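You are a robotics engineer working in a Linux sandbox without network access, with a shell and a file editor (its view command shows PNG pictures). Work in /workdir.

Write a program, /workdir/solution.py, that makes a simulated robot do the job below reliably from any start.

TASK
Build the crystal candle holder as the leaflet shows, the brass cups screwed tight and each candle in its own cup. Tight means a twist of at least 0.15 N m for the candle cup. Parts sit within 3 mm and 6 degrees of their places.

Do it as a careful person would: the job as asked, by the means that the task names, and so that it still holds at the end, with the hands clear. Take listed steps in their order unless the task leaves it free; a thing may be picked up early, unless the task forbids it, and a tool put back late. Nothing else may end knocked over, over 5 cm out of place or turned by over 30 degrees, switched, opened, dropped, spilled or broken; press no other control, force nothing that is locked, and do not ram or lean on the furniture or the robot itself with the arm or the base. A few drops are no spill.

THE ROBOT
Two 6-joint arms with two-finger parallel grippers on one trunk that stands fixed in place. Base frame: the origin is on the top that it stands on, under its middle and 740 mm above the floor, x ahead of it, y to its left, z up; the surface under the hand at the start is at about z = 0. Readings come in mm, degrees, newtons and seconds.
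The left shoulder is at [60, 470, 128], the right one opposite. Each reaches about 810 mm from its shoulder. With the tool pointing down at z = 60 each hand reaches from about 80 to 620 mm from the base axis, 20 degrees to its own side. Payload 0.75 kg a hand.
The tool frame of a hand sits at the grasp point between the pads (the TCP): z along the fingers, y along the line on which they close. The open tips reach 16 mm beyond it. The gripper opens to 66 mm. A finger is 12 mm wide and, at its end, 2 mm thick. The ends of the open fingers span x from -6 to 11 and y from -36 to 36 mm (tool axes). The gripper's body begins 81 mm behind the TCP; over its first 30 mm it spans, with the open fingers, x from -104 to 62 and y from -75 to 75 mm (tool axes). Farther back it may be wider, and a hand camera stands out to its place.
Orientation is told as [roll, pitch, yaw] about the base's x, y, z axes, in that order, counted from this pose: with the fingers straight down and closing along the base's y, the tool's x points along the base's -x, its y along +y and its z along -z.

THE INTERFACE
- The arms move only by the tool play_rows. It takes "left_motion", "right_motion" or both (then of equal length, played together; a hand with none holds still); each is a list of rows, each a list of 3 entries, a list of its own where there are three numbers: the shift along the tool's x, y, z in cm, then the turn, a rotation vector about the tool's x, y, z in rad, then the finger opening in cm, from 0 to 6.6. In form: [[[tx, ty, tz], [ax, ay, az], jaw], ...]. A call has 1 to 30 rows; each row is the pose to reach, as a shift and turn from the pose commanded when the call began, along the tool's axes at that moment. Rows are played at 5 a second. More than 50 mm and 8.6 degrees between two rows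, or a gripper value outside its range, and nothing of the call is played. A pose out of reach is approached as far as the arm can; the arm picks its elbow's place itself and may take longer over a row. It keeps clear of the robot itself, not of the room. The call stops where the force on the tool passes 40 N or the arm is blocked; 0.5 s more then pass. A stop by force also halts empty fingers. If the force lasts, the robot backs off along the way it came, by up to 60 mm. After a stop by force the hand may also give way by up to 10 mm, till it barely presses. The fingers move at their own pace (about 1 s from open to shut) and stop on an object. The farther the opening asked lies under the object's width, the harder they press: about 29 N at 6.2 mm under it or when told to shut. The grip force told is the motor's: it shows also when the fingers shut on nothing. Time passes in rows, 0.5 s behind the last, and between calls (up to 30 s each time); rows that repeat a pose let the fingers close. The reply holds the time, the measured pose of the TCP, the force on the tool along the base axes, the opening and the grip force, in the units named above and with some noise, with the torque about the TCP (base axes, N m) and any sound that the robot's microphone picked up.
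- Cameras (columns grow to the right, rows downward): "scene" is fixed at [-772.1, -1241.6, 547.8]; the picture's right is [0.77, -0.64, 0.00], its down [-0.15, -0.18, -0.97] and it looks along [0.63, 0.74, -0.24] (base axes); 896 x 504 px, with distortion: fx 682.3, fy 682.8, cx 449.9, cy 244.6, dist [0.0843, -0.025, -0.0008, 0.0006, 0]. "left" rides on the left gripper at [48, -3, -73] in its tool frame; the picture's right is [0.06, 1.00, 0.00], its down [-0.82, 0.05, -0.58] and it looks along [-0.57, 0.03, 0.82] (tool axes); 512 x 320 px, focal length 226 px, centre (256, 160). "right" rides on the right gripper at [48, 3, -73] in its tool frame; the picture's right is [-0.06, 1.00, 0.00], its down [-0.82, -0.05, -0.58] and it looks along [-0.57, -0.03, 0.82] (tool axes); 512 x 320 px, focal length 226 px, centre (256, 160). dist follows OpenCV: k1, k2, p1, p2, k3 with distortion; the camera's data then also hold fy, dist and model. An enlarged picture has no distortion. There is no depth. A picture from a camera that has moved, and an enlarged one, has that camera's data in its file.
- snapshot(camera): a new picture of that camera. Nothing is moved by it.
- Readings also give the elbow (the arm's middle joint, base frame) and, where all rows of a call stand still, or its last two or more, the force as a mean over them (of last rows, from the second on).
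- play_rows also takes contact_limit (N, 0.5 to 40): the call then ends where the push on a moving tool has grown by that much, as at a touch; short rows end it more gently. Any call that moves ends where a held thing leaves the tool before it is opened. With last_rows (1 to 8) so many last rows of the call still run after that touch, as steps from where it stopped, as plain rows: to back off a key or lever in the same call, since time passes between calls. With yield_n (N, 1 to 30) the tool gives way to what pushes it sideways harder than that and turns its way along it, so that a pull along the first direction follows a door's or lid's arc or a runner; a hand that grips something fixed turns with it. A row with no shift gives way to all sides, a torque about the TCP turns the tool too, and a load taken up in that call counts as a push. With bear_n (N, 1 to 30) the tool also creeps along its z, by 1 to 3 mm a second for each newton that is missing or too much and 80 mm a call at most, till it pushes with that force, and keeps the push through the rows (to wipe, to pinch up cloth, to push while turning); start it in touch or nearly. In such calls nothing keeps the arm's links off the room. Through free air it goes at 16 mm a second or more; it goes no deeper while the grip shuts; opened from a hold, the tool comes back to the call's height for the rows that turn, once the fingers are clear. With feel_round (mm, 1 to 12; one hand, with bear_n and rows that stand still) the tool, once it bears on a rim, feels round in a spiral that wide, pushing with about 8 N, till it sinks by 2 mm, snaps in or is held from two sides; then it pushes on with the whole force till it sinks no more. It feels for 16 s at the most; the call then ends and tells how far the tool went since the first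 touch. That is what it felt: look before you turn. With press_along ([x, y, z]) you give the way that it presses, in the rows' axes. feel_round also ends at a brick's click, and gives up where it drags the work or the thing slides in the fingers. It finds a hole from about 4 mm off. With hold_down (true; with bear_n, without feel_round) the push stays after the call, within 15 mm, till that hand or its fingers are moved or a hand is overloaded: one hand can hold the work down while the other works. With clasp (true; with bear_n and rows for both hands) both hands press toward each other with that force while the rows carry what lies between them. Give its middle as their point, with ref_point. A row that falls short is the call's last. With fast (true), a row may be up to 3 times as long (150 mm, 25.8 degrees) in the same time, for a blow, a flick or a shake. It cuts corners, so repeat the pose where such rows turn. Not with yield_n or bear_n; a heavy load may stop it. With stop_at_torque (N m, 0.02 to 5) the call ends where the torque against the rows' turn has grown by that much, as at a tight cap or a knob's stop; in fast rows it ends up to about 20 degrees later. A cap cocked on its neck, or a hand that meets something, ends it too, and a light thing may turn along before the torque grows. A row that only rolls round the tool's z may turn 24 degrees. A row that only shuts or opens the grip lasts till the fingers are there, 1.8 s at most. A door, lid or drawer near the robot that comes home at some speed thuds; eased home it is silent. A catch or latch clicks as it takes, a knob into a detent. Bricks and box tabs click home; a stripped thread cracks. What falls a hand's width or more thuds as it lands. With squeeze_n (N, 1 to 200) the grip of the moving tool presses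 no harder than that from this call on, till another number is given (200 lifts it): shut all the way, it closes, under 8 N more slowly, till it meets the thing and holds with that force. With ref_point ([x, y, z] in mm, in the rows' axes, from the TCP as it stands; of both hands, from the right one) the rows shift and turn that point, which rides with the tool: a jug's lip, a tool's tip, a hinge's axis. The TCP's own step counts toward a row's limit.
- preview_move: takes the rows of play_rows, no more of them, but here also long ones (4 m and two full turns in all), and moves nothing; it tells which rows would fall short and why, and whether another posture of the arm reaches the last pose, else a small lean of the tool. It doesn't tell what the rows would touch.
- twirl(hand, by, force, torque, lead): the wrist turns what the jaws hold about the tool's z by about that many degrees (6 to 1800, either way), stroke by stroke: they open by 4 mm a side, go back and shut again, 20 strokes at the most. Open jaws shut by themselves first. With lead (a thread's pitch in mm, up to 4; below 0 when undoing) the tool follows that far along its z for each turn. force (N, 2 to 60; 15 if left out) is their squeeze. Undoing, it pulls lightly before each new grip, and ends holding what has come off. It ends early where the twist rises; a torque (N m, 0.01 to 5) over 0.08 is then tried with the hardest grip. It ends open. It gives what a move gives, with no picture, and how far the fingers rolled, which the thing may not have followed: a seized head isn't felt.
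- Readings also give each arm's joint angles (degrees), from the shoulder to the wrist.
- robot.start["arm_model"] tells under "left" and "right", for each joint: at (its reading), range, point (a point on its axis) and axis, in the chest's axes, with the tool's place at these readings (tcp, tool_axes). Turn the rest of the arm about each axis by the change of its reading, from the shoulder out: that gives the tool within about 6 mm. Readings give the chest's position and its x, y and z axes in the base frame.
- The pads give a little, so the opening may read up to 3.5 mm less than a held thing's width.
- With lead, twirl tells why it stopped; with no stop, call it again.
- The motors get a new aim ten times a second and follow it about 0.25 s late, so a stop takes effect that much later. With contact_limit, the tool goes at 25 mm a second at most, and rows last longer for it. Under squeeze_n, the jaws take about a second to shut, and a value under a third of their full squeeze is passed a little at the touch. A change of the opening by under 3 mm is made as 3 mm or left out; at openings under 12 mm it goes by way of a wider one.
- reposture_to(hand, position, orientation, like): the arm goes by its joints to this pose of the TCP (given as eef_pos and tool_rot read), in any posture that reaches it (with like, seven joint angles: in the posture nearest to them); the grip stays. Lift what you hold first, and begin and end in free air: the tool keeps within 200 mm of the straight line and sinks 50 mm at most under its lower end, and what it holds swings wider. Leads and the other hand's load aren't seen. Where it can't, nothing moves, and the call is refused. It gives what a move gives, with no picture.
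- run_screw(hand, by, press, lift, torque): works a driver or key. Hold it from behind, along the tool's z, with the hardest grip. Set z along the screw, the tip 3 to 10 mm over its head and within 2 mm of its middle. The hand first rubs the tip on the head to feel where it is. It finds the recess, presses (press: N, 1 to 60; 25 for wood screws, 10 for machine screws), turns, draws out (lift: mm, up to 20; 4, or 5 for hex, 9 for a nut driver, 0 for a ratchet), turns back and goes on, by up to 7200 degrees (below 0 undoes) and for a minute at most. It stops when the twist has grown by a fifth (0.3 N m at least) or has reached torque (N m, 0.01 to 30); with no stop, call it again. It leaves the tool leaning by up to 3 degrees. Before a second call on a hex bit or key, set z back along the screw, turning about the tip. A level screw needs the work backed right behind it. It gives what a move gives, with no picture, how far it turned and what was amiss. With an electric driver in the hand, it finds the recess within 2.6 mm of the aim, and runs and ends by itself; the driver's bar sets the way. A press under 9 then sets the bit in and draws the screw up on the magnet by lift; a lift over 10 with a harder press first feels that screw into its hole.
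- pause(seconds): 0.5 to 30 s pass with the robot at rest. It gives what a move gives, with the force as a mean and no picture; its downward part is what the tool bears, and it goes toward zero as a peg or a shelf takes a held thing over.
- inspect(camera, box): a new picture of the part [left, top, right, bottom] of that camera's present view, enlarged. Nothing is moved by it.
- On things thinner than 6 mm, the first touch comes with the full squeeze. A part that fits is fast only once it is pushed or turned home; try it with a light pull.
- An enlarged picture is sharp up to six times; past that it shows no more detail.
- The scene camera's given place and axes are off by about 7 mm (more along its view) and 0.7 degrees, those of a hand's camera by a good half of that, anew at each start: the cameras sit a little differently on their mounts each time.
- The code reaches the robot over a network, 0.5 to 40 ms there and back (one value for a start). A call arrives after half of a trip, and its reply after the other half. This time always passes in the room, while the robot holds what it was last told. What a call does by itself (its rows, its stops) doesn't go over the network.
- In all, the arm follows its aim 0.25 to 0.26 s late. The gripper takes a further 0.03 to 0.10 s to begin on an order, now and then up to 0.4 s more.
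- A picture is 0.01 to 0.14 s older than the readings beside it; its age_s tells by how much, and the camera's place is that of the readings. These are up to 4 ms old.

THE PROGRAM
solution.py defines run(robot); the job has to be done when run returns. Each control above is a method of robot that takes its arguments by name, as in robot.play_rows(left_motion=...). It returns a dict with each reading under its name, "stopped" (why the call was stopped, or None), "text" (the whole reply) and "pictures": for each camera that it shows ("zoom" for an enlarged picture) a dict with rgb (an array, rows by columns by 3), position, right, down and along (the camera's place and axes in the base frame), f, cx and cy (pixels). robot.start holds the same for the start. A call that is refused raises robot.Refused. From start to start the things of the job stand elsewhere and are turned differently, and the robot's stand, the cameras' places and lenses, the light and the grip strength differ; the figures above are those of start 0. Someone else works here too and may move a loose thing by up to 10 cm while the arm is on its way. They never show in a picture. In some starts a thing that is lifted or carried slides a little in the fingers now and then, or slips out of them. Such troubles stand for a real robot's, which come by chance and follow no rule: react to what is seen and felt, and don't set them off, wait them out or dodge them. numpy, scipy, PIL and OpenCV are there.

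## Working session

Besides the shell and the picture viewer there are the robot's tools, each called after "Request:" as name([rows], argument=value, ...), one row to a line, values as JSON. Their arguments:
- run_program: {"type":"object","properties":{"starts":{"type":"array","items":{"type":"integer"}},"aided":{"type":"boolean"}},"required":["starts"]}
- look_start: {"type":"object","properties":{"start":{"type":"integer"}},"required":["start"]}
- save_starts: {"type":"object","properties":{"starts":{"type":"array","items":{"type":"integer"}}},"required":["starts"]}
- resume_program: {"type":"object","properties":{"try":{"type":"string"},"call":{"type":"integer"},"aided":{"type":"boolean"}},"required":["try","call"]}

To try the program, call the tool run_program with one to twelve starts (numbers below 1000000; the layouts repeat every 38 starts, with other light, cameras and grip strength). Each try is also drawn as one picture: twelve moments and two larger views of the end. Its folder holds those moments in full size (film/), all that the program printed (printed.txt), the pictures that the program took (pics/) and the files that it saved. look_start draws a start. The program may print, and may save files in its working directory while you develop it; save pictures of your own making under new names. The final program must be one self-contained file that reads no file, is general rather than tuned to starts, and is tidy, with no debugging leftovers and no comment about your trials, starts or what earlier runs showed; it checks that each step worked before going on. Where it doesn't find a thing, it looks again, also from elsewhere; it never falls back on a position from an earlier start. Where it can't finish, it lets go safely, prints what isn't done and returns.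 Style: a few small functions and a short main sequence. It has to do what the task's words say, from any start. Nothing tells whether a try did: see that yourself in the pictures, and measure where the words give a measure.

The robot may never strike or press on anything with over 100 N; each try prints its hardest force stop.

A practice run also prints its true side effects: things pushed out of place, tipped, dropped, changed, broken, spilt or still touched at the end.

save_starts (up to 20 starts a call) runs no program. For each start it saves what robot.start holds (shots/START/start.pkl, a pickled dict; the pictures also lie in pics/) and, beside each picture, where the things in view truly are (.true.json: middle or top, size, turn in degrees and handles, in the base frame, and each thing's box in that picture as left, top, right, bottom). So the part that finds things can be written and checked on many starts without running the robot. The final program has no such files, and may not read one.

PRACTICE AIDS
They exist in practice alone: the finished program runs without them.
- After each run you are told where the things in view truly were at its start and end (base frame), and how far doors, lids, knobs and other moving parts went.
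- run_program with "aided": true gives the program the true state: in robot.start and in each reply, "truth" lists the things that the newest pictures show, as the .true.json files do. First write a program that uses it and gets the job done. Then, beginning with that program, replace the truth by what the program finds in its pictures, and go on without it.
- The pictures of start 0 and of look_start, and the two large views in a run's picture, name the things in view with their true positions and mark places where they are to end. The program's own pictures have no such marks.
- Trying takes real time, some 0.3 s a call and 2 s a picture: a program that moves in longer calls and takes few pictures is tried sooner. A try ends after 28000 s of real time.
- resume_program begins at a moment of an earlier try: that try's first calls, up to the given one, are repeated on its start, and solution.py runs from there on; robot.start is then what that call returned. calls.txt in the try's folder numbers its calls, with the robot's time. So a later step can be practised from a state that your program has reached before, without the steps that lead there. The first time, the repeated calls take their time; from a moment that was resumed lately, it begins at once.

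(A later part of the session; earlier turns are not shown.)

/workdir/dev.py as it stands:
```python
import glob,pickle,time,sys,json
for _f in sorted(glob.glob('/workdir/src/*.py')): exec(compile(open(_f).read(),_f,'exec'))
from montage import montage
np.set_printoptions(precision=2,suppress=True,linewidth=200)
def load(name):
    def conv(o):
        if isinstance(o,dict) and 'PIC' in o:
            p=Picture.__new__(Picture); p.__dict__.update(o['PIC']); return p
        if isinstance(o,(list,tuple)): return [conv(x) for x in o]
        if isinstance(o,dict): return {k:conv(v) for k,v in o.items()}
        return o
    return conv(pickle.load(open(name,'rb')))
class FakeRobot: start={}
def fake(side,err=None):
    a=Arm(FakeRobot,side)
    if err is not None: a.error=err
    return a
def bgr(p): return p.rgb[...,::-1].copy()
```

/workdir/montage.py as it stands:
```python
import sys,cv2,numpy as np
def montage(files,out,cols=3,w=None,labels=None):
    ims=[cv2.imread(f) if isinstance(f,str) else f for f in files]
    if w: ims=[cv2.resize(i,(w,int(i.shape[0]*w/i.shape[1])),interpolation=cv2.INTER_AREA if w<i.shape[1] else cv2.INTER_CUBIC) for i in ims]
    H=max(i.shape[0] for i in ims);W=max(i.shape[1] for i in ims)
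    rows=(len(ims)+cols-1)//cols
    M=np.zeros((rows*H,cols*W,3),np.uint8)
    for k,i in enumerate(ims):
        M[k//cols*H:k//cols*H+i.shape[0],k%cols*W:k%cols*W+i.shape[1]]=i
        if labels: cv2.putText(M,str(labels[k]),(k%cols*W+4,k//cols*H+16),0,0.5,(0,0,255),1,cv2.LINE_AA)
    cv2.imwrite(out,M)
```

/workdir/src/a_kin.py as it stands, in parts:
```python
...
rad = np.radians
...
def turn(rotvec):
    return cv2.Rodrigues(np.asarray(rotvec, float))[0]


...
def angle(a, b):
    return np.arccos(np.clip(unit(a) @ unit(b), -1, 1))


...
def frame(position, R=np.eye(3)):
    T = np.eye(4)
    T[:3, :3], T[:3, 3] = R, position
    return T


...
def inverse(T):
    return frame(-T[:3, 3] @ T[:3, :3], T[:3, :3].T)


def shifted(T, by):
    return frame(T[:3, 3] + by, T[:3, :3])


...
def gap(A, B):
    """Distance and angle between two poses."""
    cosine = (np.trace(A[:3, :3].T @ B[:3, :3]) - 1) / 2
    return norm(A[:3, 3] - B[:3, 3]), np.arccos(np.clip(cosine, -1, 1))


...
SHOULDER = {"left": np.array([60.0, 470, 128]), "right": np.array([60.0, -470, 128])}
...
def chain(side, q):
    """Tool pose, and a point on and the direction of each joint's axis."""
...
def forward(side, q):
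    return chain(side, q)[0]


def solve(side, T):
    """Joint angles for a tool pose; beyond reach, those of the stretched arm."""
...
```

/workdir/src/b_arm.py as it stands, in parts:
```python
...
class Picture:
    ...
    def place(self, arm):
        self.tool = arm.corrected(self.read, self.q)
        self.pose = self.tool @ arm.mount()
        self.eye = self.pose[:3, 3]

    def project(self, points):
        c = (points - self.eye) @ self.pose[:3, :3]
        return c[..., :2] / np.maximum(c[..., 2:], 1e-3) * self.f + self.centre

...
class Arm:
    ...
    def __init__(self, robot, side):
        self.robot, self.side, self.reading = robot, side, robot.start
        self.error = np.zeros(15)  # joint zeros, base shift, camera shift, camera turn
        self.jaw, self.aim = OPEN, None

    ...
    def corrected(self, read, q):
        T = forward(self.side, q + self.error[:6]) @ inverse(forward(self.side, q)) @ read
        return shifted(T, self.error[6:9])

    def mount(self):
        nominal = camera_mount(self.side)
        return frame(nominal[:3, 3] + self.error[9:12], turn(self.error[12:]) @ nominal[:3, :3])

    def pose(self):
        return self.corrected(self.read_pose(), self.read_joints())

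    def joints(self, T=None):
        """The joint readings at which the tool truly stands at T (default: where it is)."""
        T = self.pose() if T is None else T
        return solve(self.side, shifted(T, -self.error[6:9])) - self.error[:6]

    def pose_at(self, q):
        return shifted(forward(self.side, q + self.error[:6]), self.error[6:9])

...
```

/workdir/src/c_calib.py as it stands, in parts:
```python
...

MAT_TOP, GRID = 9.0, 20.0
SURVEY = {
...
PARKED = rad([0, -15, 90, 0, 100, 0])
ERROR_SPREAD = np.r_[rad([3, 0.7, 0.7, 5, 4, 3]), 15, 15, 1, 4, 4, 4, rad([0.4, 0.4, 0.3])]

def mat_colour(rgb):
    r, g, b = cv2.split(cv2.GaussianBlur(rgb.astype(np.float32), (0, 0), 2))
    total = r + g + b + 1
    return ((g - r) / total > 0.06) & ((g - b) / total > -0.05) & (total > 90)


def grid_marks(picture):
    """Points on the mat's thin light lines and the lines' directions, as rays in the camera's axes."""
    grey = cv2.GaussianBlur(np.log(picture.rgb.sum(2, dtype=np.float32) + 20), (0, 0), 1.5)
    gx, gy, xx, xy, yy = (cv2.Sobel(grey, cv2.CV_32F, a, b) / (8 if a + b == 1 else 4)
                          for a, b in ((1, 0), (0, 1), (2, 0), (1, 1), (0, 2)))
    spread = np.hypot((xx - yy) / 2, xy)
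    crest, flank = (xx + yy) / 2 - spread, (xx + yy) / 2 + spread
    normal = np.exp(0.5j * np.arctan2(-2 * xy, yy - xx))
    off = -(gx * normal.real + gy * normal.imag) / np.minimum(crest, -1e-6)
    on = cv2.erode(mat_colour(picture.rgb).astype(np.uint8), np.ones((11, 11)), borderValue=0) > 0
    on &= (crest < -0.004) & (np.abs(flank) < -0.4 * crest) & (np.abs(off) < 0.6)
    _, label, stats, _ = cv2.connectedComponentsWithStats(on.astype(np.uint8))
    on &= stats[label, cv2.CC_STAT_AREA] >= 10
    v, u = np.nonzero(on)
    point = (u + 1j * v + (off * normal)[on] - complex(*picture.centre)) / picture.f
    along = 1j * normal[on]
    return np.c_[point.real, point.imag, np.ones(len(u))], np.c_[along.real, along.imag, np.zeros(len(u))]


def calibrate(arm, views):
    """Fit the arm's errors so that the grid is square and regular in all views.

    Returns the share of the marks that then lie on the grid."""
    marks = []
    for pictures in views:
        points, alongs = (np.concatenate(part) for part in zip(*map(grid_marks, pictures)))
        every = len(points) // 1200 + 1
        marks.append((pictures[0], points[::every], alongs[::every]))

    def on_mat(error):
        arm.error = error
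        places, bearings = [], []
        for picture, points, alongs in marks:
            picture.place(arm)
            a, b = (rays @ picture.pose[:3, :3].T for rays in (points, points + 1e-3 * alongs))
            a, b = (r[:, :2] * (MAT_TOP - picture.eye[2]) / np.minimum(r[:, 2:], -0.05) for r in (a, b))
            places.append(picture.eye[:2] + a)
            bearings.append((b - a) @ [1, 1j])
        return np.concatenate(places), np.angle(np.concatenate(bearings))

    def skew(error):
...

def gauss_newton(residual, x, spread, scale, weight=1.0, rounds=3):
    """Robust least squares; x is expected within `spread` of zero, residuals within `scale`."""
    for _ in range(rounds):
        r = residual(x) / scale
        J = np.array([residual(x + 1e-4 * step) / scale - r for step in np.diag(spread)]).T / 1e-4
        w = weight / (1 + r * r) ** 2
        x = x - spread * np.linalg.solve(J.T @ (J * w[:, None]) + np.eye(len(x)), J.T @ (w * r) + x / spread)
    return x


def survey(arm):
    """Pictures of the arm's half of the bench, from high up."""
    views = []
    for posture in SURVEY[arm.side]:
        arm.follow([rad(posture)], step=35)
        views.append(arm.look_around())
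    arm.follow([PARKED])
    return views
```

View /workdir/v/s_left.png

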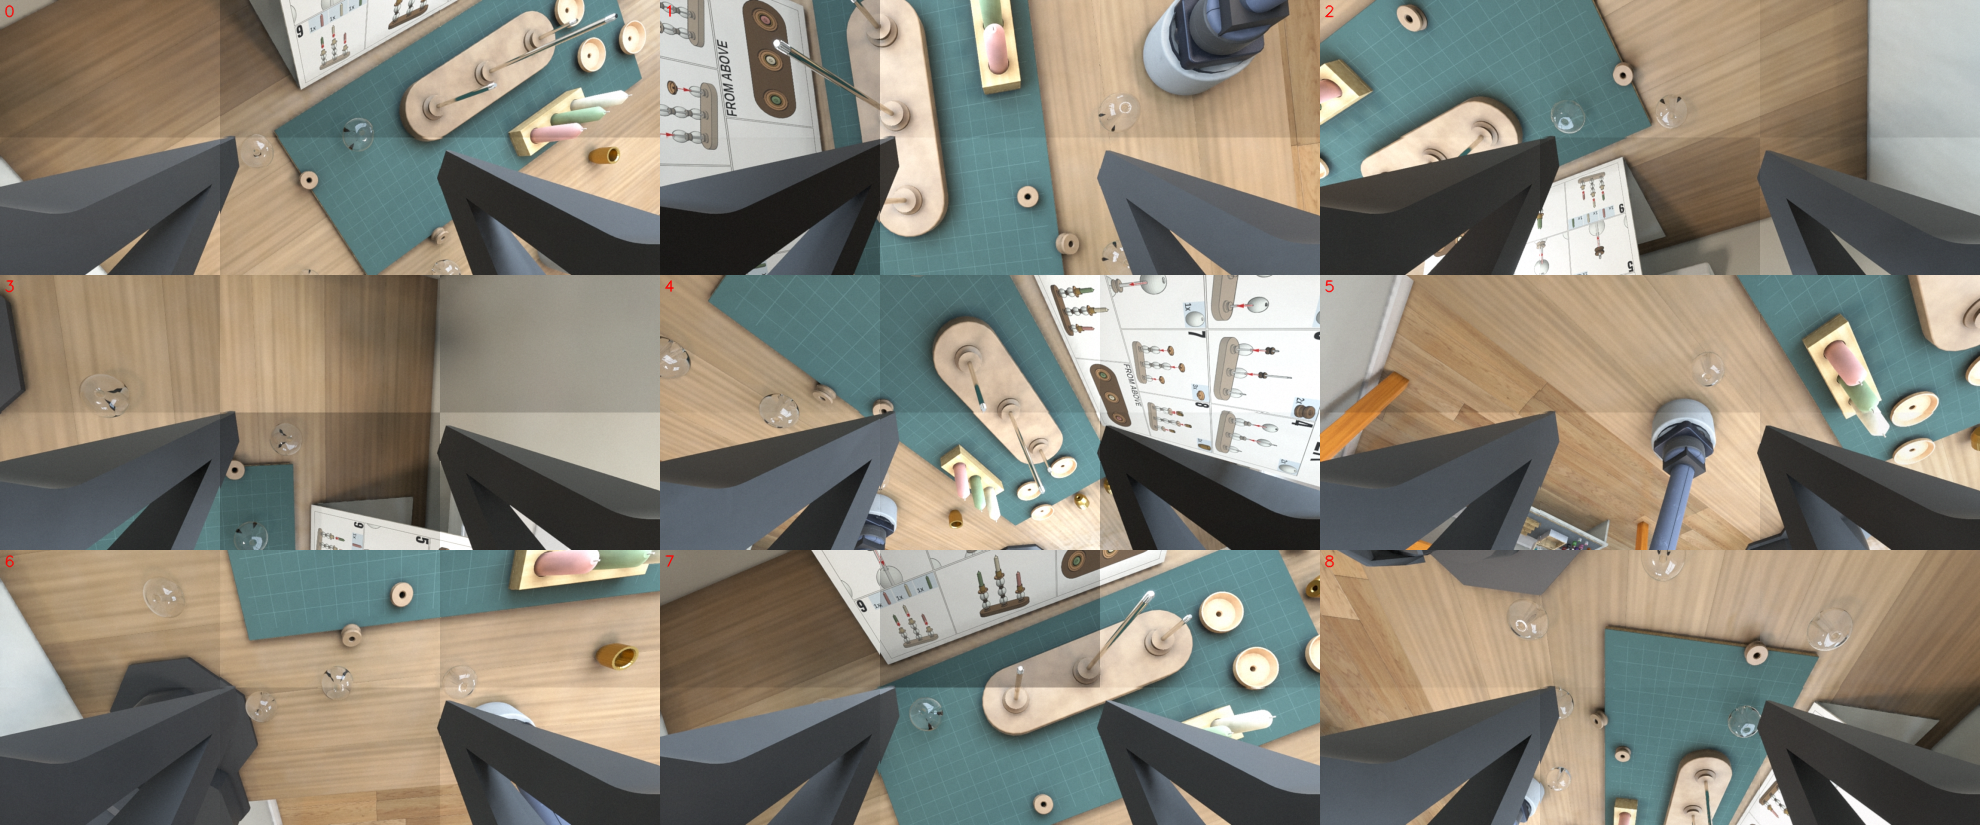

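View /workdir/v/s_right.png

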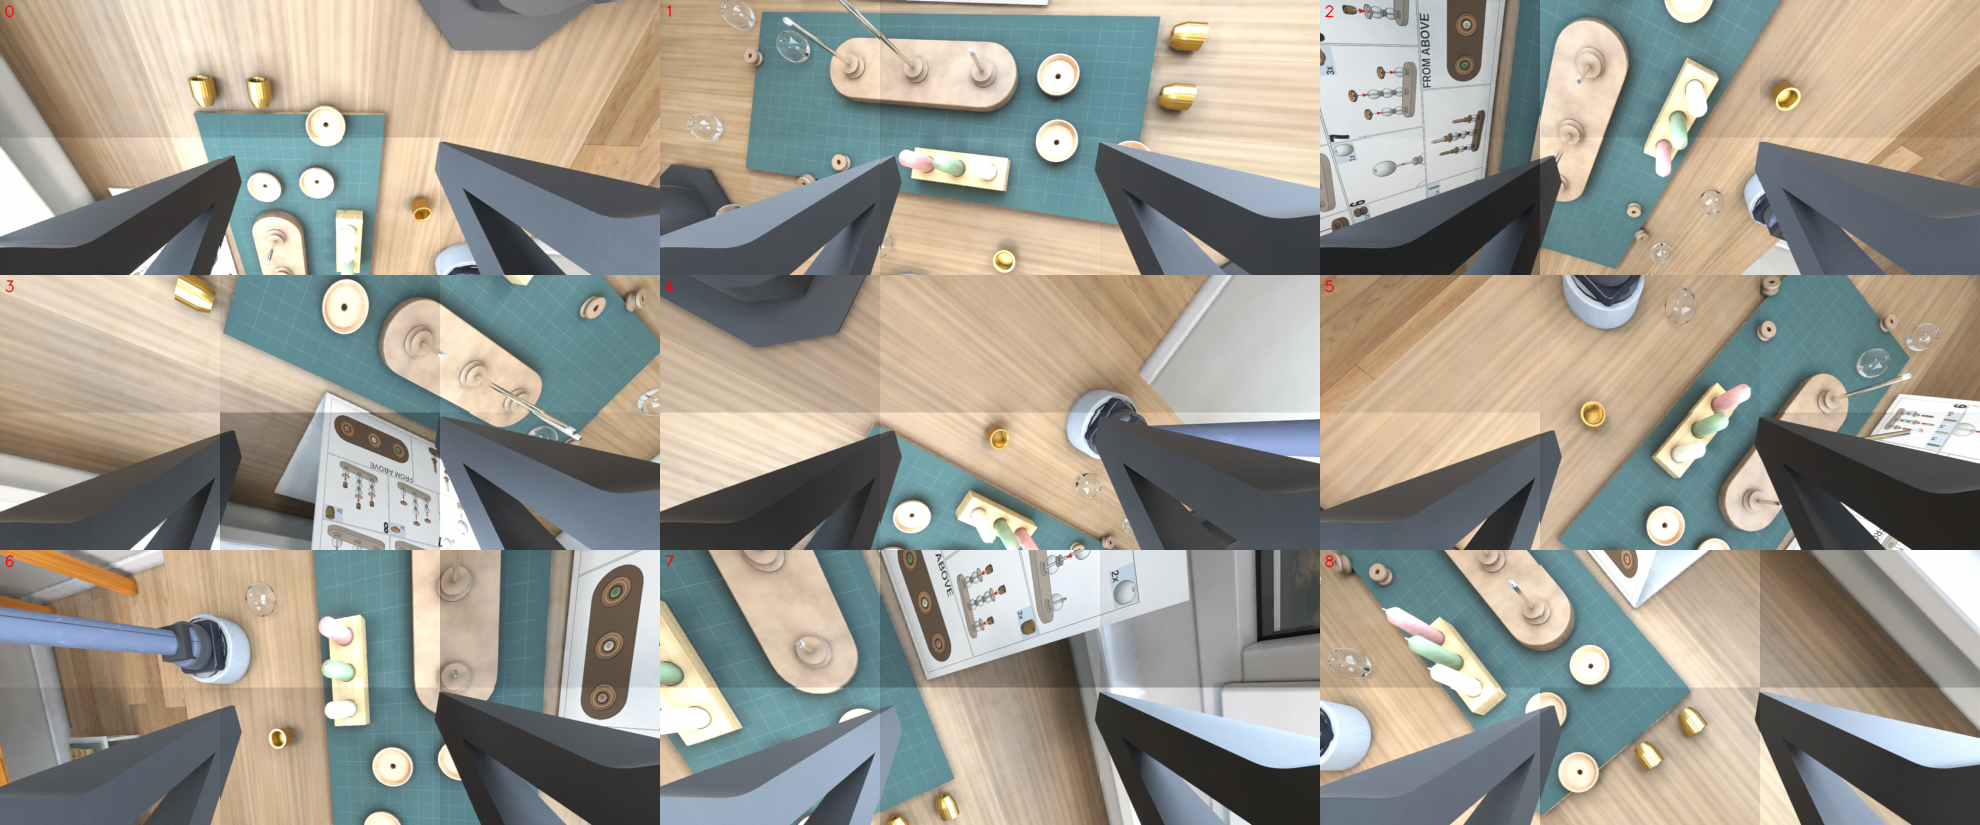

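```bash
cd /workdir; python - <<'E'
import re
s=open('src/c_calib.py').read()
old=s[s.index('def grid_marks'):s.index('def gauss_newton')]
new='''def grid_marks(picture):
    """Pieces of the mat's thin light lines: both ends of each, as rays in the camera's axes."""
    grey = cv2.GaussianBlur(np.log(picture.rgb.sum(2, dtype=np.float32) + 20), (0, 0), 1.5)
    gx, gy, xx, xy, yy = (cv2.Sobel(grey, cv2.CV_32F, a, b) / (8 if a + b == 1 else 4)
                          for a, b in ((1, 0), (0, 1), (2, 0), (1, 1), (0, 2)))
    spread = np.hypot((xx - yy) / 2, xy)
    crest, flank = (xx + yy) / 2 - spread, (xx + yy) / 2 + spread
    normal = np.exp(0.5j * np.arctan2(-2 * xy, yy - xx))
    off = -(gx * normal.real + gy * normal.imag) / np.minimum(crest, -1e-6)
    on = cv2.erode(mat_colour(picture.rgb).astype(np.uint8), np.ones((11, 11)), borderValue=0) > 0
    on &= (crest < -0.004) & (np.abs(flank) < -0.3 * crest) & (np.abs(off) < 0.7)
    count, label = cv2.connectedComponents(on.astype(np.uint8))
    v, u = np.nonzero(on)
    point, label = u + 1j * v + (off * normal)[on], label[on]
    size = np.bincount(label, minlength=count)

    def mean(values):
        return (np.bincount(label, values.real, count) + 1j * np.bincount(label, values.imag, count)) / np.maximum(size, 1)

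    middle = mean(point)
    along, scatter = mean((point - middle[label]) ** 2), mean(np.abs(point - middle[label]) ** 2).real
    good = (np.abs(along) > 16) & (scatter - np.abs(along) < 0.5)
    ends = (middle + np.sqrt(3 * along) * [[-1], [1]] - complex(*picture.centre))[:, good].T / picture.f
    return np.stack([ends.real, ends.imag, np.ones(ends.shape)], axis=-1)


def calibrate(arm, views):
    """Fit the arm's errors so that the grid is square and regular in all views.

    Returns the share of the marks that then lie on the grid."""
    marks = [(pictures[0], np.concatenate([grid_marks(p) for p in pictures])) for pictures in views]

    def on_mat(error):
        arm.error = error
        ends = []
        for picture, rays in marks:
            picture.place(arm)
            rays = rays @ picture.pose[:3, :3].T
            ends.append(picture.eye[:2] + rays[..., :2] * (MAT_TOP - picture.eye[2]) / np.minimum(rays[..., 2:], -0.05))
        return np.concatenate(ends)

    def bearings(error):
        return np.angle(np.diff(on_mat(error), axis=1)[:, 0] @ [1, 1j])

    def skew(error):
        return np.sin(4 * bearings(error)) / 4

    def stray(error):
        return (on_mat(error).mean(1)[square, family[square]] + GRID / 2) % GRID - GRID / 2

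    def fit(residual, error, scales):
        for scale in scales:
            error = gauss_newton(residual, error, ERROR_SPREAD, scale, weight=0.5)
        return error

    level = fit(skew, np.zeros(15), [0.3, 0.1, 0.04, 0.02])
    square = np.abs(np.sin(2 * bearings(level))) < 0.15
    family = (np.abs(np.cos(bearings(level))) > 0.7).astype(int)
    fits = [fit(stray, level + np.r_[np.zeros(6), x, y, np.zeros(7)], [5, 3, 1.5, 0.7])
            for x, y in itertools.product((-GRID / 3, 0, GRID / 3), repeat=2)]
    shares = [np.mean(np.abs(stray(error)) < 1) for error in fits]
    arm.error = fits[int(np.argmax(shares))]
    arm.error[6:8] = (arm.error[6:8] + GRID / 2) % GRID - GRID / 2
    if DEBUG: print('level',np.degrees(level[:6]),level[6:12],np.degrees(level[12:]),len(square),square.mean(),np.median(np.abs(skew(level))),np.round(shares,2),np.median(np.abs(stray(fits[int(np.argmax(shares))]))))
    arm.error = fits[int(np.argmax(shares))]
    for picture in itertools.chain(*views):
        picture.place(arm)
    return max(shares)


'''
open('src/c_calib.py','w').write(s.replace(old,new).replace('MAT_TOP, GRID =','DEBUG=False\nMAT_TOP, GRID ='))
E
cat > t.py <<'E'
from dev import *
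import dev
dev.DEBUG=True
for n in (0,3,5):
    D=load(f'runs/008_start{n}/survey.pkl')
    for s in ('left','right'):
        a=fake(s); t=time.time()
        print(n,s,calibrate(a,D['V'][s]),np.degrees(a.error[:6]),a.error[6:12],np.degrees(a.error[12:]),round(time.time()-t,1))
        e=D['err'][s];print('   was',np.degrees(e[:6]),e[6:12],np.degrees(e[12:]))
E
python t.py
```

```text
level [-0.19 -0.02 -0.02  1.08 -1.6   1.9 ] [-0. -0.  0. -0. -0. -0.] [0.28 0.17 0.02] 1488 0.9858870967741935 0.007462844705589798 [1.   1.   0.99 1.   1.   0.48 1.   1.   1.  ] 0.15871743263124927
0 left 0.9979550102249489 [-0.41  0.35 -0.3   1.1  -1.57  1.66] [ 9.35 -2.06  0.51 -3.81 -2.4   3.35] [0.28 0.   0.03] 4.5
   was [-0.39  0.31 -0.28  1.08 -1.58  1.66] [ 9.27 -1.99  0.36 -3.47 -2.4   3.59] [ 0.28 -0.05  0.03]
level [-0.65 -0.   -0.    0.91 -0.76  4.82] [-0.  0.  0. -0. -0. -0.] [0.08 0.14 0.05] 1635 0.9926605504587156 0.0072973886118356535 [0.99 0.99 0.99 0.99 0.99 0.99 0.99 0.99 0.99] 0.17812624253940612
0 right 0.9944547134935305 [-0.31 -0.3  -0.09  0.74 -0.83  5.04] [-9.3  -0.91 -0.87 -0.72 -2.06  2.39] [-0.05  0.05  0.08] 4.4
   was [-0.31 -0.29 -0.07  0.72 -0.85  5.05] [-9.36 -0.84 -0.72 -0.72 -2.1   2.21] [-0.06  0.05  0.08]
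level [0.18 0.11 0.11 2.1  0.14 0.98] [0. 0. 0. 0. 0. 0.] [ 0.3  -0.04  0.01] 1045 0.9751196172248804 0.011307435639564985 [1.   1.   0.71 0.7  0.6  0.58 1.   1.   0.43] 0.10863995878500532
3 left 1.0 [-0.65  0.04  0.23  2.07  0.1   0.13] [-3.84 -2.04  0.04  0.58 -4.66  0.46] [0.65 0.03 0.01] 4.2
   was [-0.66  0.03  0.23  2.07  0.11  0.12] [-3.82 -2.04  0.01  0.54 -4.62  0.48] [0.66 0.03 0.01]
level [-1.15 -0.12 -0.12  4.1  -1.98  1.67] [ 0. -0.  0.  0.  0.  0.] [0.01 0.15 0.02] 1396 0.9892550143266475 0.009139994019576275 [0.99 0.99 0.32 0.43 0.49 0.39 0.99 0.99 0.35] 0.13558397712924375
3 right 0.9913106444605359 [-1.35 -0.5   0.25  4.18 -2.01  1.44] [-9.64 -3.13  1.12  2.29 -3.12  2.87] [0.08 0.23 0.02] 4.4
   was [-1.36 -0.5   0.23  4.18 -2.01  1.45] [-9.77 -3.16  0.8   2.3  -3.11  2.72] [0.08 0.23 0.02]
level [ 0.45  0.1   0.1  -1.55  2.25  1.3 ] [ 0.  0. -0.  0.  0.  0.] [ 0.11 -0.04  0.01] 1622 0.9876695437731196 0.004904948991820371 [1. 1. 1. 1. 1. 1. 1. 1. 1.] 0.12061272016911317
5 left 0.9987515605493134 [ 0.39  0.14  0.25 -1.7   2.27  1.19] [-4.42 -6.7   1.49  1.21 -3.56  0.65] [ 0.14 -0.05  0.04] 4.3
   was [ 0.39  0.11  0.25 -1.7   2.29  1.19] [-4.28 -6.76  1.2   1.31 -3.4   0.61] [ 0.15 -0.07  0.04]
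level [ 1.59  0.28  0.28 -7.92 -0.42  0.36] [ 0. -0. -0. -0. -0.  0.] [0.19 0.07 0.  ] 1137 0.9859278803869833 0.009490475052033754 [0.51 0.88 0.88 0.52 0.88 0.88 0.58 0.88 0.88] 0.2849262564478465
5 right 0.8822479928635147 [ 2.42  0.94 -0.17 -7.5  -0.29  1.44] [ 6.34 -5.56  1.92  4.29  5.8  -1.71] [ 0.18  0.03 -0.02] 4.0
   was [ 1.37 -1.13  0.44 -5.52  0.84  0.9 ] [ 0.55  1.47 -0.01 -4.42 -1.55  2.98] [-0.29  0.25  0.01]
```

```bash
cd /workdir; cat > t.py <<'E'
from dev import *
import dev
D=load(f'runs/008_start5/survey.pkl')
s='right'; a=fake(s); calibrate(a,D['V'][s])
for v in D['V'][s]:
    rays=np.concatenate([grid_marks(p) for p in v]); p=v[0]
    r=rays@p.pose[:3,:3].T; E=p.eye[:2]+r[...,:2]*(9-p.eye[2])/r[...,2:]
    b=np.angle(np.diff(E,axis=1)[:,0]@[1,1j]); fam=(abs(np.cos(b))>.7).astype(int); m=E.mean(1)
    st=(m[np.arange(len(m)),fam]+10)%20-10
    print(len(m),np.degrees(p.q),np.median(st[fam==0]).round(2),np.median(st[fam==1]).round(2),np.mean(abs(st)<1).round(2),np.degrees(np.median(np.sin(4*b)/4)).round(2), [np.round(gap(v[0].read,w.read),3).tolist() for w in v[1::4]])
E
python t.py; cat runs/008_start5/printed.txt
```

```text
26 [ 27.  -33.3 100.4   0.  108.2 -71. ] -1.8 -0.3 0.5 -0.76 [[0.0, 0.0], [0.004, 0.0]]
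168 [  84.1  -19.7   96.9  -30.9   84.1 -111. ] -0.2 0.07 0.86 -0.22 [[0.0, 0.0], [0.0, 0.0]]
155 [ 50.9   7.6  57.4   4.1 110.7 -70.4] 0.19 -0.01 0.99 -0.07 [[0.0, 0.0], [0.0, 0.0]]
187 [ 29.   11.3  56.3  11.3 109.1  -2.9] -0.01 0.07 0.91 -0.1 [[0.0, 0.0], [0.0, 0.0]]
54 [ 62.1 -28.2  97.8  19.  111.3  24.4] -0.33 0.0 0.91 -0.32 [[0.0, 0.0], [0.0, 0.0]]
161 [ 48.  -26.8 106.3  32.2  83.7  84.9] -0.1 -0.08 0.88 -0.18 [[0.001, 0.0], [0.001, 0.0]]
130 [ 42.1  15.5  54.4  31.  104.7 140.6] 0.91 0.16 0.74 0.18 [[0.0, 0.0], [0.004, 0.0]]
141 [ 43.    7.   63.6  -6.9  81.1 139.1] 0.27 -0.05 1.0 0.04 [[0.0, 0.0], [0.004, 0.0]]
115 [  5.  -23.2 103.3  29.1  76.7 125.7] -0.84 0.05 0.78 -0.23 [[0.0, 0.0], [0.004, 0.0]]
left 0.985548418972332 [ 0.39  0.11  0.25 -1.7   2.29  1.19] [-4.28 -6.76  1.2   1.31 -3.4   0.61] [ 0.15 -0.07  0.04] 7.7382307052612305
right 0.3989208633093525 [ 1.37 -1.13  0.44 -5.52  0.84  0.9 ] [ 0.55  1.47 -0.01 -4.42 -1.55  2.98] [-0.29  0.25  0.01] 8.016977548599243
[[  -0.01    1.     -0.    259.26]
 [   0.      0.      1.   -150.39]
 [   1.      0.01   -0.    331.85]
 [   0.      0.      0.      1.  ]] [ 29.34 -19.92 129.53 106.33  60.36  66.76]
```

```bash
cd /workdir; python - <<'E'
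s=open('src/c_calib.py').read()
old=s[s.index('    level = fit(skew'):s.index('def gauss_newton')]
new='''    level = fit(skew, np.zeros(15), [0.3, 0.1, 0.04, 0.02])
    square = np.abs(np.sin(2 * bearings(level))) < 0.15
    family = (np.abs(np.cos(bearings(level))) > 0.7).astype(int)
    fits = [fit(stray, level + np.r_[np.zeros(6), x, y, np.zeros(7)], [6, 4, 2])
            for x, y in itertools.product((-GRID / 3, 0, GRID / 3), repeat=2)]
    error = fit(stray, min(fits, key=lambda e: np.minimum(np.abs(stray(e)), 3).sum()), [3, 2, 1.5, 1, 0.7, 0.5])
    error[6:8] = (error[6:8] + GRID / 2) % GRID - GRID / 2
    share = np.mean(np.abs(stray(error)) < 1)
    if DEBUG: print(np.median(np.abs(stray(error))))
    for picture in itertools.chain(*views):
        picture.place(arm)
    return share


'''
s=s.replace(old,new).replace("w = weight / (1 + r * r) ** 2","w = weight / (1 + r * r) ** 1.5")
open('src/c_calib.py','w').write(s)
E
cat > t.py <<'E'
from dev import *
import dev
dev.DEBUG=True
for n in (0,3,5):
    D=load(f'runs/008_start{n}/survey.pkl')
    for s in ('left','right'):
        a=fake(s); t=time.time()
        print(n,s,calibrate(a,D['V'][s]),np.degrees(a.error[:6]),a.error[6:12],np.degrees(a.error[12:]),round(time.time()-t,1))
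E
python t.py
```

```text
0.15995818970336018
0 left 0.9979550102249489 [-0.41  0.36 -0.3   1.11 -1.57  1.65] [ 9.33 -2.05  0.57 -3.86 -2.42  3.36] [0.28 0.01 0.04] 3.9
0.17486852297810174
0 right 0.9944547134935305 [-0.32 -0.31 -0.09  0.74 -0.82  5.02] [-9.29 -0.91 -0.94 -0.69 -2.03  2.4 ] [-0.05  0.04  0.1 ] 4.2
0.10733884289265916
3 left 1.0 [-0.65  0.04  0.23  2.06  0.1   0.14] [-3.84 -2.04  0.03  0.57 -4.67  0.45] [ 0.65  0.03 -0.  ] 4.0
0.1335381636876889
3 right 0.9905865314989138 [-1.35 -0.49  0.25  4.18 -2.01  1.45] [-9.65 -3.14  1.2   2.3  -3.12  2.89] [0.08 0.23 0.02] 4.1
0.1203711954106268
5 left 0.9987515605493134 [ 0.39  0.15  0.25 -1.7   2.26  1.19] [-4.45 -6.69  1.59  1.22 -3.56  0.67] [ 0.14 -0.05  0.05] 3.9
0.27566025219928747
5 right 0.8787878787878788 [ 2.42  1.   -0.18 -7.5  -0.3   1.45] [ 6.21 -5.62  2.53  4.27  5.86 -1.62] [ 0.19  0.04 -0.03] 3.8
```

```bash
cd /workdir; python - <<'E'
s=open('src/c_calib.py').read()
old=s[s.index('    def bearings(error)'):s.index('def survey')]
new='''    def bearings(error):
        return np.angle(np.diff(on_mat(error), axis=1)[:, 0] @ [1, 1j])

    def places(error):
        return on_mat(error)[square, :, family[square]]

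    def misfit(ends):
        return np.r_[(ends.mean(1) + GRID / 2) % GRID - GRID / 2, ends[:, 0] - ends[:, 1]]

    def fit(residual, error, scales):
        for scale in scales:
            error = gauss_newton(residual, error, ERROR_SPREAD, scale, weight=0.5)
        return error

    def scales(widths):
        return [np.repeat([width, 0.3], square.sum()) for width in widths]

    level = fit(lambda error: np.sin(4 * bearings(error)) / 4, np.zeros(15), [0.3, 0.1, 0.04, 0.02])
    square = np.abs(np.sin(2 * bearings(level))) < 0.15
    family = (np.abs(np.cos(bearings(level))) > 0.7).astype(int)
    at_level, slopes = places(level), jacobian(places, level, ERROR_SPREAD)

    def roughly(error):
        return misfit(at_level + slopes @ ((error - level) / ERROR_SPREAD))

    doubt = ERROR_SPREAD * np.r_[0.2, 0.5, 0.5, 0.02, 0.05, 0.2, 0.5, 0.5, np.ones(4), np.zeros(3)]
    guesses = level + np.random.default_rng(0).normal(size=(40, 15)) * doubt
    best = min((fit(roughly, guess, scales([5, 2])) for guess in guesses),
               key=lambda error: np.minimum(np.abs(roughly(error)), 2).sum())
    error = fit(lambda error: misfit(places(error)), best, scales([2, 1, 0.5]))
    error[6:8] = (error[6:8] + GRID / 2) % GRID - GRID / 2
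    share = np.mean(np.abs(misfit(places(error))[:square.sum()]) < 1)
    for picture in itertools.chain(*views):
        picture.place(arm)
    return share


def jacobian(function, x, steps):
    y = function(x)
    return np.stack([function(x + 1e-4 * step) - y for step in np.diag(steps)], axis=-1) / 1e-4


def gauss_newton(residual, x, spread, scale, weight=1.0, rounds=3):
    """Robust least squares; x is expected within `spread` of zero, residuals within `scale`."""
    for _ in range(rounds):
        r, J = residual(x) / scale, jacobian(lambda x: residual(x) / scale, x, spread)
        w = weight / (1 + r * r) ** 1.5
        x = x - spread * np.linalg.solve(J.T @ (J * w[:, None]) + np.eye(len(x)), J.T @ (w * r) + x / spread)
    return x


'''
s=s.replace(old,new).replace("DEBUG=False\n","")
open('src/c_calib.py','w').write(s)
E
export OMP_NUM_THREADS=1; python t.py
```

```text
0 left 0.9972733469665985 [-0.41  0.36 -0.3   1.11 -1.57  1.65] [ 9.34 -2.06  0.56 -3.93 -2.4   3.33] [0.28 0.02 0.03] 2.1
0 right 0.9944547134935305 [-0.32 -0.3  -0.09  0.74 -0.83  5.02] [-9.31 -0.9  -0.88 -0.73 -2.02  2.37] [-0.05  0.05  0.1 ] 2.1
3 left 1.0 [-0.65  0.04  0.23  2.07  0.1   0.14] [-3.83 -2.05  0.02  0.57 -4.67  0.45] [ 0.66  0.03 -0.  ] 1.9
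3 right 0.9905865314989138 [-1.35 -0.49  0.25  4.18 -2.01  1.45] [-9.65 -3.14  1.19  2.3  -3.13  2.88] [0.08 0.23 0.02] 2.0
5 left 0.9987515605493134 [ 0.39  0.15  0.25 -1.7   2.26  1.19] [-4.43 -6.69  1.56  1.18 -3.54  0.66] [ 0.14 -0.05  0.05] 1.8
5 right 0.8725490196078431 [ 2.43  0.9  -0.15 -7.5  -0.3   1.46] [ 6.23 -5.66  2.06  4.52  5.98 -1.43] [ 0.21 -0.   -0.03] 1.7
```

```bash
cd /workdir; cat > t.py <<'E'
from dev import *
import dev
for n,s in ((5,'right'),(5,'left'),(3,'right')):
  D=load(f'runs/008_start{n}/survey.pkl')
  a=fake(s); calibrate(a,D['V'][s]); e0=a.error.copy()
  print(n,s,np.degrees(e0[:6]))
  for v in D['V'][s]:
    rays=np.concatenate([grid_marks(p) for p in v]); p=v[0]
    def mat(d):
        P=p.pose.copy(); P[:3,3]+=d[:3]; P[:3,:3]=turn(d[3:])@P[:3,:3]
        r=rays@P[:3,:3].T; return P[:2,3]+r[...,:2]*(9-P[2,3])/r[...,2:]
    E=mat(np.zeros(6)); b=np.angle(np.diff(E,axis=1)[:,0]@[1,1j]); fam=(abs(np.cos(b))>.7).astype(int)
    def res(d):
        e=mat(d)[np.arange(len(fam)),:,fam]; return ((e+10)%20-10).ravel()
    d=np.zeros(6)
    for sc in (2,1,.5,.3): d=gauss_newton(res,d,np.r_[10,10,10,.05,.05,.05],sc)
    print(len(fam),np.degrees(p.q),d[:3],np.degrees(d[3:]),np.median(abs(res(d*0))).round(2),np.median(abs(res(d))).round(2),p.f,p.centre)
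E
python t.py
```

```text
5 right [ 2.43  0.9  -0.15 -7.5  -0.3   1.46]
26 [ 27.  -33.3 100.4   0.  108.2 -71. ] [-3.02  0.72  0.89] [-0.21 -0.68  0.06] 0.98 0.15 675.0 [765.1 478. ]
168 [  84.1  -19.7   96.9  -30.9   84.1 -111. ] [-4.2   2.05 -0.85] [-0.26 -0.59 -0.03] 0.31 0.15 675.0 [765.1 478. ]
155 [ 50.9   7.6  57.4   4.1 110.7 -70.4] [-4.24  1.99  1.38] [-0.31 -0.53 -0.07] 0.23 0.1 675.0 [765.1 478. ]
187 [ 29.   11.3  56.3  11.3 109.1  -2.9] [-5.18  0.9   1.5 ] [-0.18 -0.72 -0.06] 0.23 0.11 675.0 [765.1 478. ]
54 [ 62.1 -28.2  97.8  19.  111.3  24.4] [-4.44  0.03 -2.72] [ 0.03 -0.65 -0.05] 0.21 0.12 675.0 [765.1 478. ]
161 [ 48.  -26.8 106.3  32.2  83.7  84.9] [-6.29  0.24 -2.44] [-0.01 -0.91 -0.05] 0.33 0.15 675.0 [765.1 478. ]
130 [ 42.1  15.5  54.4  31.  104.7 140.6] [-7.3   2.38  1.35] [-0.37 -0.93 -0.16] 0.37 0.09 675.0 [765.1 478. ]
141 [ 43.    7.   63.6  -6.9  81.1 139.1] [-6.81  1.8   1.06] [-0.25 -0.9  -0.02] 0.19 0.08 675.0 [765.1 478. ]
115 [  5.  -23.2 103.3  29.1  76.7 125.7] [-6.98  3.86  1.55] [-0.54 -1.09 -0.09] 0.69 0.08 675.0 [765.1 478. ]
5 left [ 0.39  0.15  0.25 -1.7   2.26  1.19]
306 [  -3.1  -12.9   86.2  -25.1   88.7 -154.7] [-1.25  0.31  0.43] [-0.02 -0.17  0.03] 0.14 0.08 675.0 [765.1 478. ]
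165 [ -52.   -15.1  100.9  -22.2   69.7 -128. ] [-1.66 -0.71 -0.53] [ 0.09 -0.24  0.01] 0.12 0.06 675.0 [765.1 478. ]
281 [-11.7 -11.8  80.2  -3.  110.   13.3] [-2.55 -0.1  -0.36] [-0.01 -0.3   0.07] 0.14 0.09 675.0 [765.1 478. ]
87 [-36.1  -8.8  84.7  33.3 102.1  57.9] [-3.47 -0.12  0.3 ] [ 0.01 -0.51  0.08] 0.26 0.11 675.0 [765.1 478. ]
176 [-28.1   8.9  57.1 -14.8 105.8  95. ] [-1.82  0.5   0.03] [-0.07 -0.23  0.06] 0.14 0.09 675.0 [765.1 478. ]
41 [-60.9 -14.2  86.8 -16.2 106.4  70.1] [ 0.44  0.24 -3.01] [-0.21 -0.09 -0.08] 0.2 0.11 675.0 [765.1 478. ]
6 [-62.1 -12.8  81.    2.  110.9 126.9] [ 0.    0.7  -0.35] [-0.12 -0.07  0.05] 0.25 0.08 675.0 [765.1 478. ]
371 [-67.  -14.1  93.   27.2  77.5 136.2] [-1.84 -0.49 -0.06] [ 0.07 -0.25  0.02] 0.12 0.06 675.0 [765.1 478. ]
189 [ -2.5 -29.1 102.8 -10.8 109.2  79.6] [-2.22  0.32 -0.38] [-0.05 -0.29  0.09] 0.13 0.09 675.0 [765.1 478. ]
3 right [-1.35 -0.49  0.25  4.18 -2.01  1.45]
111 [ 27.2 -33.8 100.6  -0.2 107.8 -70.9] [ 1.37 -0.87 -0.29] [0.1  0.16 0.04] 0.16 0.1 675.0 [765.1 478. ]
251 [  84.1  -19.9   97.   -31.3   84.  -110.9] [-0.16  0.5   0.48] [-0.08 -0.04  0.02] 0.16 0.11 675.0 [765.1 478. ]
163 [ 51.    7.9  57.    3.8 111.2 -70.1] [ 0.96 -0.16 -0.81] [ 0.06  0.16 -0.05] 0.2 0.1 675.0 [765.1 478. ]
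92 [ 28.7  10.9  56.9  11.2 108.7  -3.2] [ 1.06 -0.75 -1.64] [ 0.16  0.21 -0.08] 0.22 0.13 675.0 [765.1 478. ]
112 [ 61.5 -28.1  97.7  18.9 111.3  23.5] [ 0.46 -0.62  0.3 ] [0.07 0.09 0.01] 0.13 0.12 675.0 [765.1 478. ]
218 [ 48.  -26.7 106.2  32.3  83.9  85.2] [ 0.66 -0.29  0.16] [0.02 0.09 0.03] 0.15 0.13 675.0 [765.1 478. ]
185 [ 42.   15.7  54.1  31.  105.  141.2] [ 0.62 -0.17 -0.51] [-0.01  0.08 -0.09] 0.15 0.1 675.0 [765.1 478. ]
96 [ 43.1   6.8  64.1  -6.9  80.8 139. ] [ 0.85 -0.34 -0.96] [ 0.05  0.16 -0.05] 0.12 0.06 675.0 [765.1 478. ]
168 [  5.3 -23.1 102.8  28.9  76.5 126.2] [ 1.21 -1.13 -1.08] [ 0.09  0.18 -0.02] 0.27 0.14 675.0 [765.1 478. ]
```

```bash
cd /workdir; python - <<'E'
s=open('src/b_arm.py').read()
s=s.replace("self.error = np.zeros(15)  # joint zeros, base shift, camera shift, camera turn","self.error = np.zeros(17)  # joint zeros, base shift, camera shift, camera turn, base tilt")
s=s.replace('''        T = forward(self.side, q + self.error[:6]) @ inverse(forward(self.side, q)) @ read
        return shifted(T, self.error[6:9])
''','''        return self.pose_at(q) @ inverse(forward(self.side, q)) @ read

    def base(self):
        tilt, foot = turn(np.r_[self.error[15:], 0]), SHOULDER[self.side] * [1, 1, 0]
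        return frame(foot - tilt @ foot + self.error[6:9], tilt)
''')
s=s.replace("turn(self.error[12:]) @","turn(self.error[12:15]) @")
s=s.replace("solve(self.side, shifted(T, -self.error[6:9])) - self.error[:6]","solve(self.side, inverse(self.base()) @ T) - self.error[:6]")
s=s.replace("return shifted(forward(self.side, q + self.error[:6]), self.error[6:9])","return self.base() @ forward(self.side, q + self.error[:6])")
open('src/b_arm.py','w').write(s)
s=open('src/c_calib.py').read()
s=s.replace("rad([0.4, 0.4, 0.3])]","rad([0.4, 0.4, 0.3, 0.5, 0.5])]").replace("np.zeros(15)","np.zeros(17)").replace("np.zeros(3)]","np.zeros(5)]").replace("(40, 15)","(40, 17)")
open('src/c_calib.py','w').write(s)
E
cat > t.py <<'E'
from dev import *
import dev
for n in (0,3,5):
    D=load(f'runs/008_start{n}/survey.pkl')
    for s in ('left','right'):
        a=fake(s); t=time.time()
        sh=calibrate(a,D['V'][s])
        print(n,s,round(sh,3),np.degrees(a.error[:6]),a.error[6:12],np.degrees(a.error[12:]),round(time.time()-t,1))
        out=[]
        for v in D['V'][s]:
            rays=np.concatenate([grid_marks(p) for p in v]); p=v[0]
            def mat(d):
                P=p.pose.copy(); P[:3,3]+=d[:3]; P[:3,:3]=turn(d[3:])@P[:3,:3]
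                r=rays@P[:3,:3].T; return P[:2,3]+r[...,:2]*(9-P[2,3])/r[...,2:]
            E=mat(np.zeros(6)); b=np.angle(np.diff(E,axis=1)[:,0]@[1,1j]); fam=(abs(np.cos(b))>.7).astype(int)
            def res(d):
                e=mat(d)[np.arange(len(fam)),:,fam]; return ((e+10)%20-10).ravel()
            d=np.zeros(6)
            for sc in (2,1,.5,.3): d=gauss_newton(res,d,np.r_[10,10,10,.05,.05,.05],sc)
            if len(fam)>80: out.append(np.r_[d[:3],np.degrees(d[3:]),np.median(abs(res(d*0))),np.median(abs(res(d)))])
        print('    ',np.sqrt(np.mean(np.square(out),0)))
E
python t.py
```

```text
0 left 0.998 [-0.4   0.57 -0.34  1.13 -1.61  1.63] [ 9.08 -2.18 -0.33 -3.61 -2.34  3.46] [ 0.29 -0.03  0.06 -0.12 -0.31] 2.1
     [0.43 0.43 0.47 0.07 0.06 0.03 0.15 0.1 ]
0 right 1.0 [-0.29 -0.53  0.02  0.73 -0.85  5.02] [-9.01 -0.92  0.98 -1.22 -2.04  2.1 ] [-0.05  0.13  0.11 -0.13  0.46] 2.1
     [0.4  0.28 0.18 0.04 0.04 0.02 0.13 0.1 ]
3 left 1.0 [-0.64  0.01  0.22  2.05  0.11  0.14] [-3.83 -1.92  0.14  0.7  -4.76  0.49] [ 0.64  0.02 -0.    0.09 -0.09] 1.8
     [0.28 0.29 0.26 0.04 0.03 0.02 0.14 0.11]
3 right 0.993 [-1.34 -0.48  0.26  4.17 -2.02  1.43] [-9.66 -3.04  1.09  2.42 -3.18  2.98] [0.07 0.2  0.03 0.06 0.07] 2.0
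     [0.47 0.46 0.54 0.06 0.08 0.05 0.18 0.11]
5 left 0.998 [ 0.42  0.25  0.23 -1.7   2.24  1.19] [-4.73 -6.75  0.78  1.44 -3.73  0.79] [ 0.12 -0.09  0.04 -0.   -0.28] 1.9
     [0.65 0.17 0.14 0.02 0.1  0.04 0.15 0.08]
5 right 0.986 [ 2.36  0.54 -0.15 -7.48 -0.33  1.44] [ 4.94 -6.61  1.9   4.74  4.69 -0.62] [ 0.04 -0.03 -0.02 -0.59 -0.6 ] 1.7
     [0.79 0.57 0.84 0.08 0.09 0.07 0.22 0.11]
```

```bash
cd /workdir; cat > t.py <<'E'
from dev import *
D=load(f'runs/008_start5/survey.pkl')
err={}
for s in ('left','right'):
    a=fake(s); calibrate(a,D['V'][s]); err[s]=a.error
    print(s,repr(np.round(a.error,5).tolist()))
    # ortho at z=9 for locating things
    ims=[]
    for v in D['V'][s]:
        xs,ys=np.meshgrid(np.arange(650,-100,-1.),np.arange(550,-400,-1.),indexing='ij')
        P=np.stack([xs,ys,np.full_like(xs,9)],-1); O=np.zeros(xs.shape+(3,),np.uint8)
        for p in v:
            uv=p.project(P).astype(np.float32); m=(uv[...,0]>=0)&(uv[...,0]<511)&(uv[...,1]>=0)&(uv[...,1]<319)
            O[m]=cv2.remap(bgr(p),uv[...,0],uv[...,1],cv2.INTER_LINEAR)[m]
        ims.append(O)
    montage(ims,f'v/o_{s}.png',3,w=600)
for t in json.load(open('shots/5/pics/000_scene.true.json'))['things']: print(t['name'],t['centre'],t['tilt'])
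for t in json.load(open('shots/5/pics/000_right.true.json'))['things']: print(t['name'],t['centre'],t['tilt'])
E
python t.py
```

```text
left [0.00737, 0.0044, 0.00405, -0.02964, 0.03906, 0.02075, -4.73016, -6.74713, 0.78407, 1.43519, -3.73254, 0.78516, 0.00204, -0.00149, 0.00072, -7e-05, -0.00496]
right [0.04123, 0.00935, -0.00254, -0.13057, -0.0058, 0.02515, 4.94493, -6.61463, 1.9042, 4.73694, 4.68819, -0.61655, 0.00064, -0.00047, -0.00033, -0.01036, -0.01054]
crystal ball [463.0, 264.0, 28.0] 0
spool spacer [124.0, 17.0, 7.0] 0
crystal ball [108.0, 122.0, 19.0] 0
drip dish [79.0, -81.0, 7.0] 0
green candle [270.0, -7.0, 59.0] 0
crystal ball [90.0, 314.0, 19.0] 0
spool spacer [287.0, 120.0, 16.0] 0
crystal ball [262.0, 461.0, 19.0] 0
spool spacer [395.0, 280.0, 16.0] 0
crystal ball [379.0, 344.0, 28.0] 0
drip dish [327.0, -147.0, 16.0] 0
cream candle [270.0, -52.0, 59.0] 0
crystal ball [408.0, 463.0, 19.0] 0
drip dish [450.0, -130.0, 16.0] 0
pink candle [270.0, 38.0, 59.0] 0
candle cup [608.0, -167.0, 17.0] 0
crystal ball [463.0, 264.0, 28.0] 0
spool spacer [124.0, 17.0, 7.0] 0
crystal ball [108.0, 122.0, 19.0] 0
drip dish [79.0, -81.0, 7.0] 0
green candle [270.0, -7.0, 59.0] 0
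crystal ball [90.0, 314.0, 19.0] 0
spool spacer [287.0, 120.0, 16.0] 0
crystal ball [262.0, 461.0, 19.0] 0
spool spacer [395.0, 280.0, 16.0] 0
crystal ball [379.0, 344.0, 28.0] 0
drip dish [327.0, -147.0, 16.0] 0
cream candle [270.0, -52.0, 59.0] 0
crystal ball [408.0, 463.0, 19.0] 0
drip dish [450.0, -130.0, 16.0] 0
pink candle [270.0, 38.0, 59.0] 0
candle cup [608.0, -167.0, 17.0] 0
```

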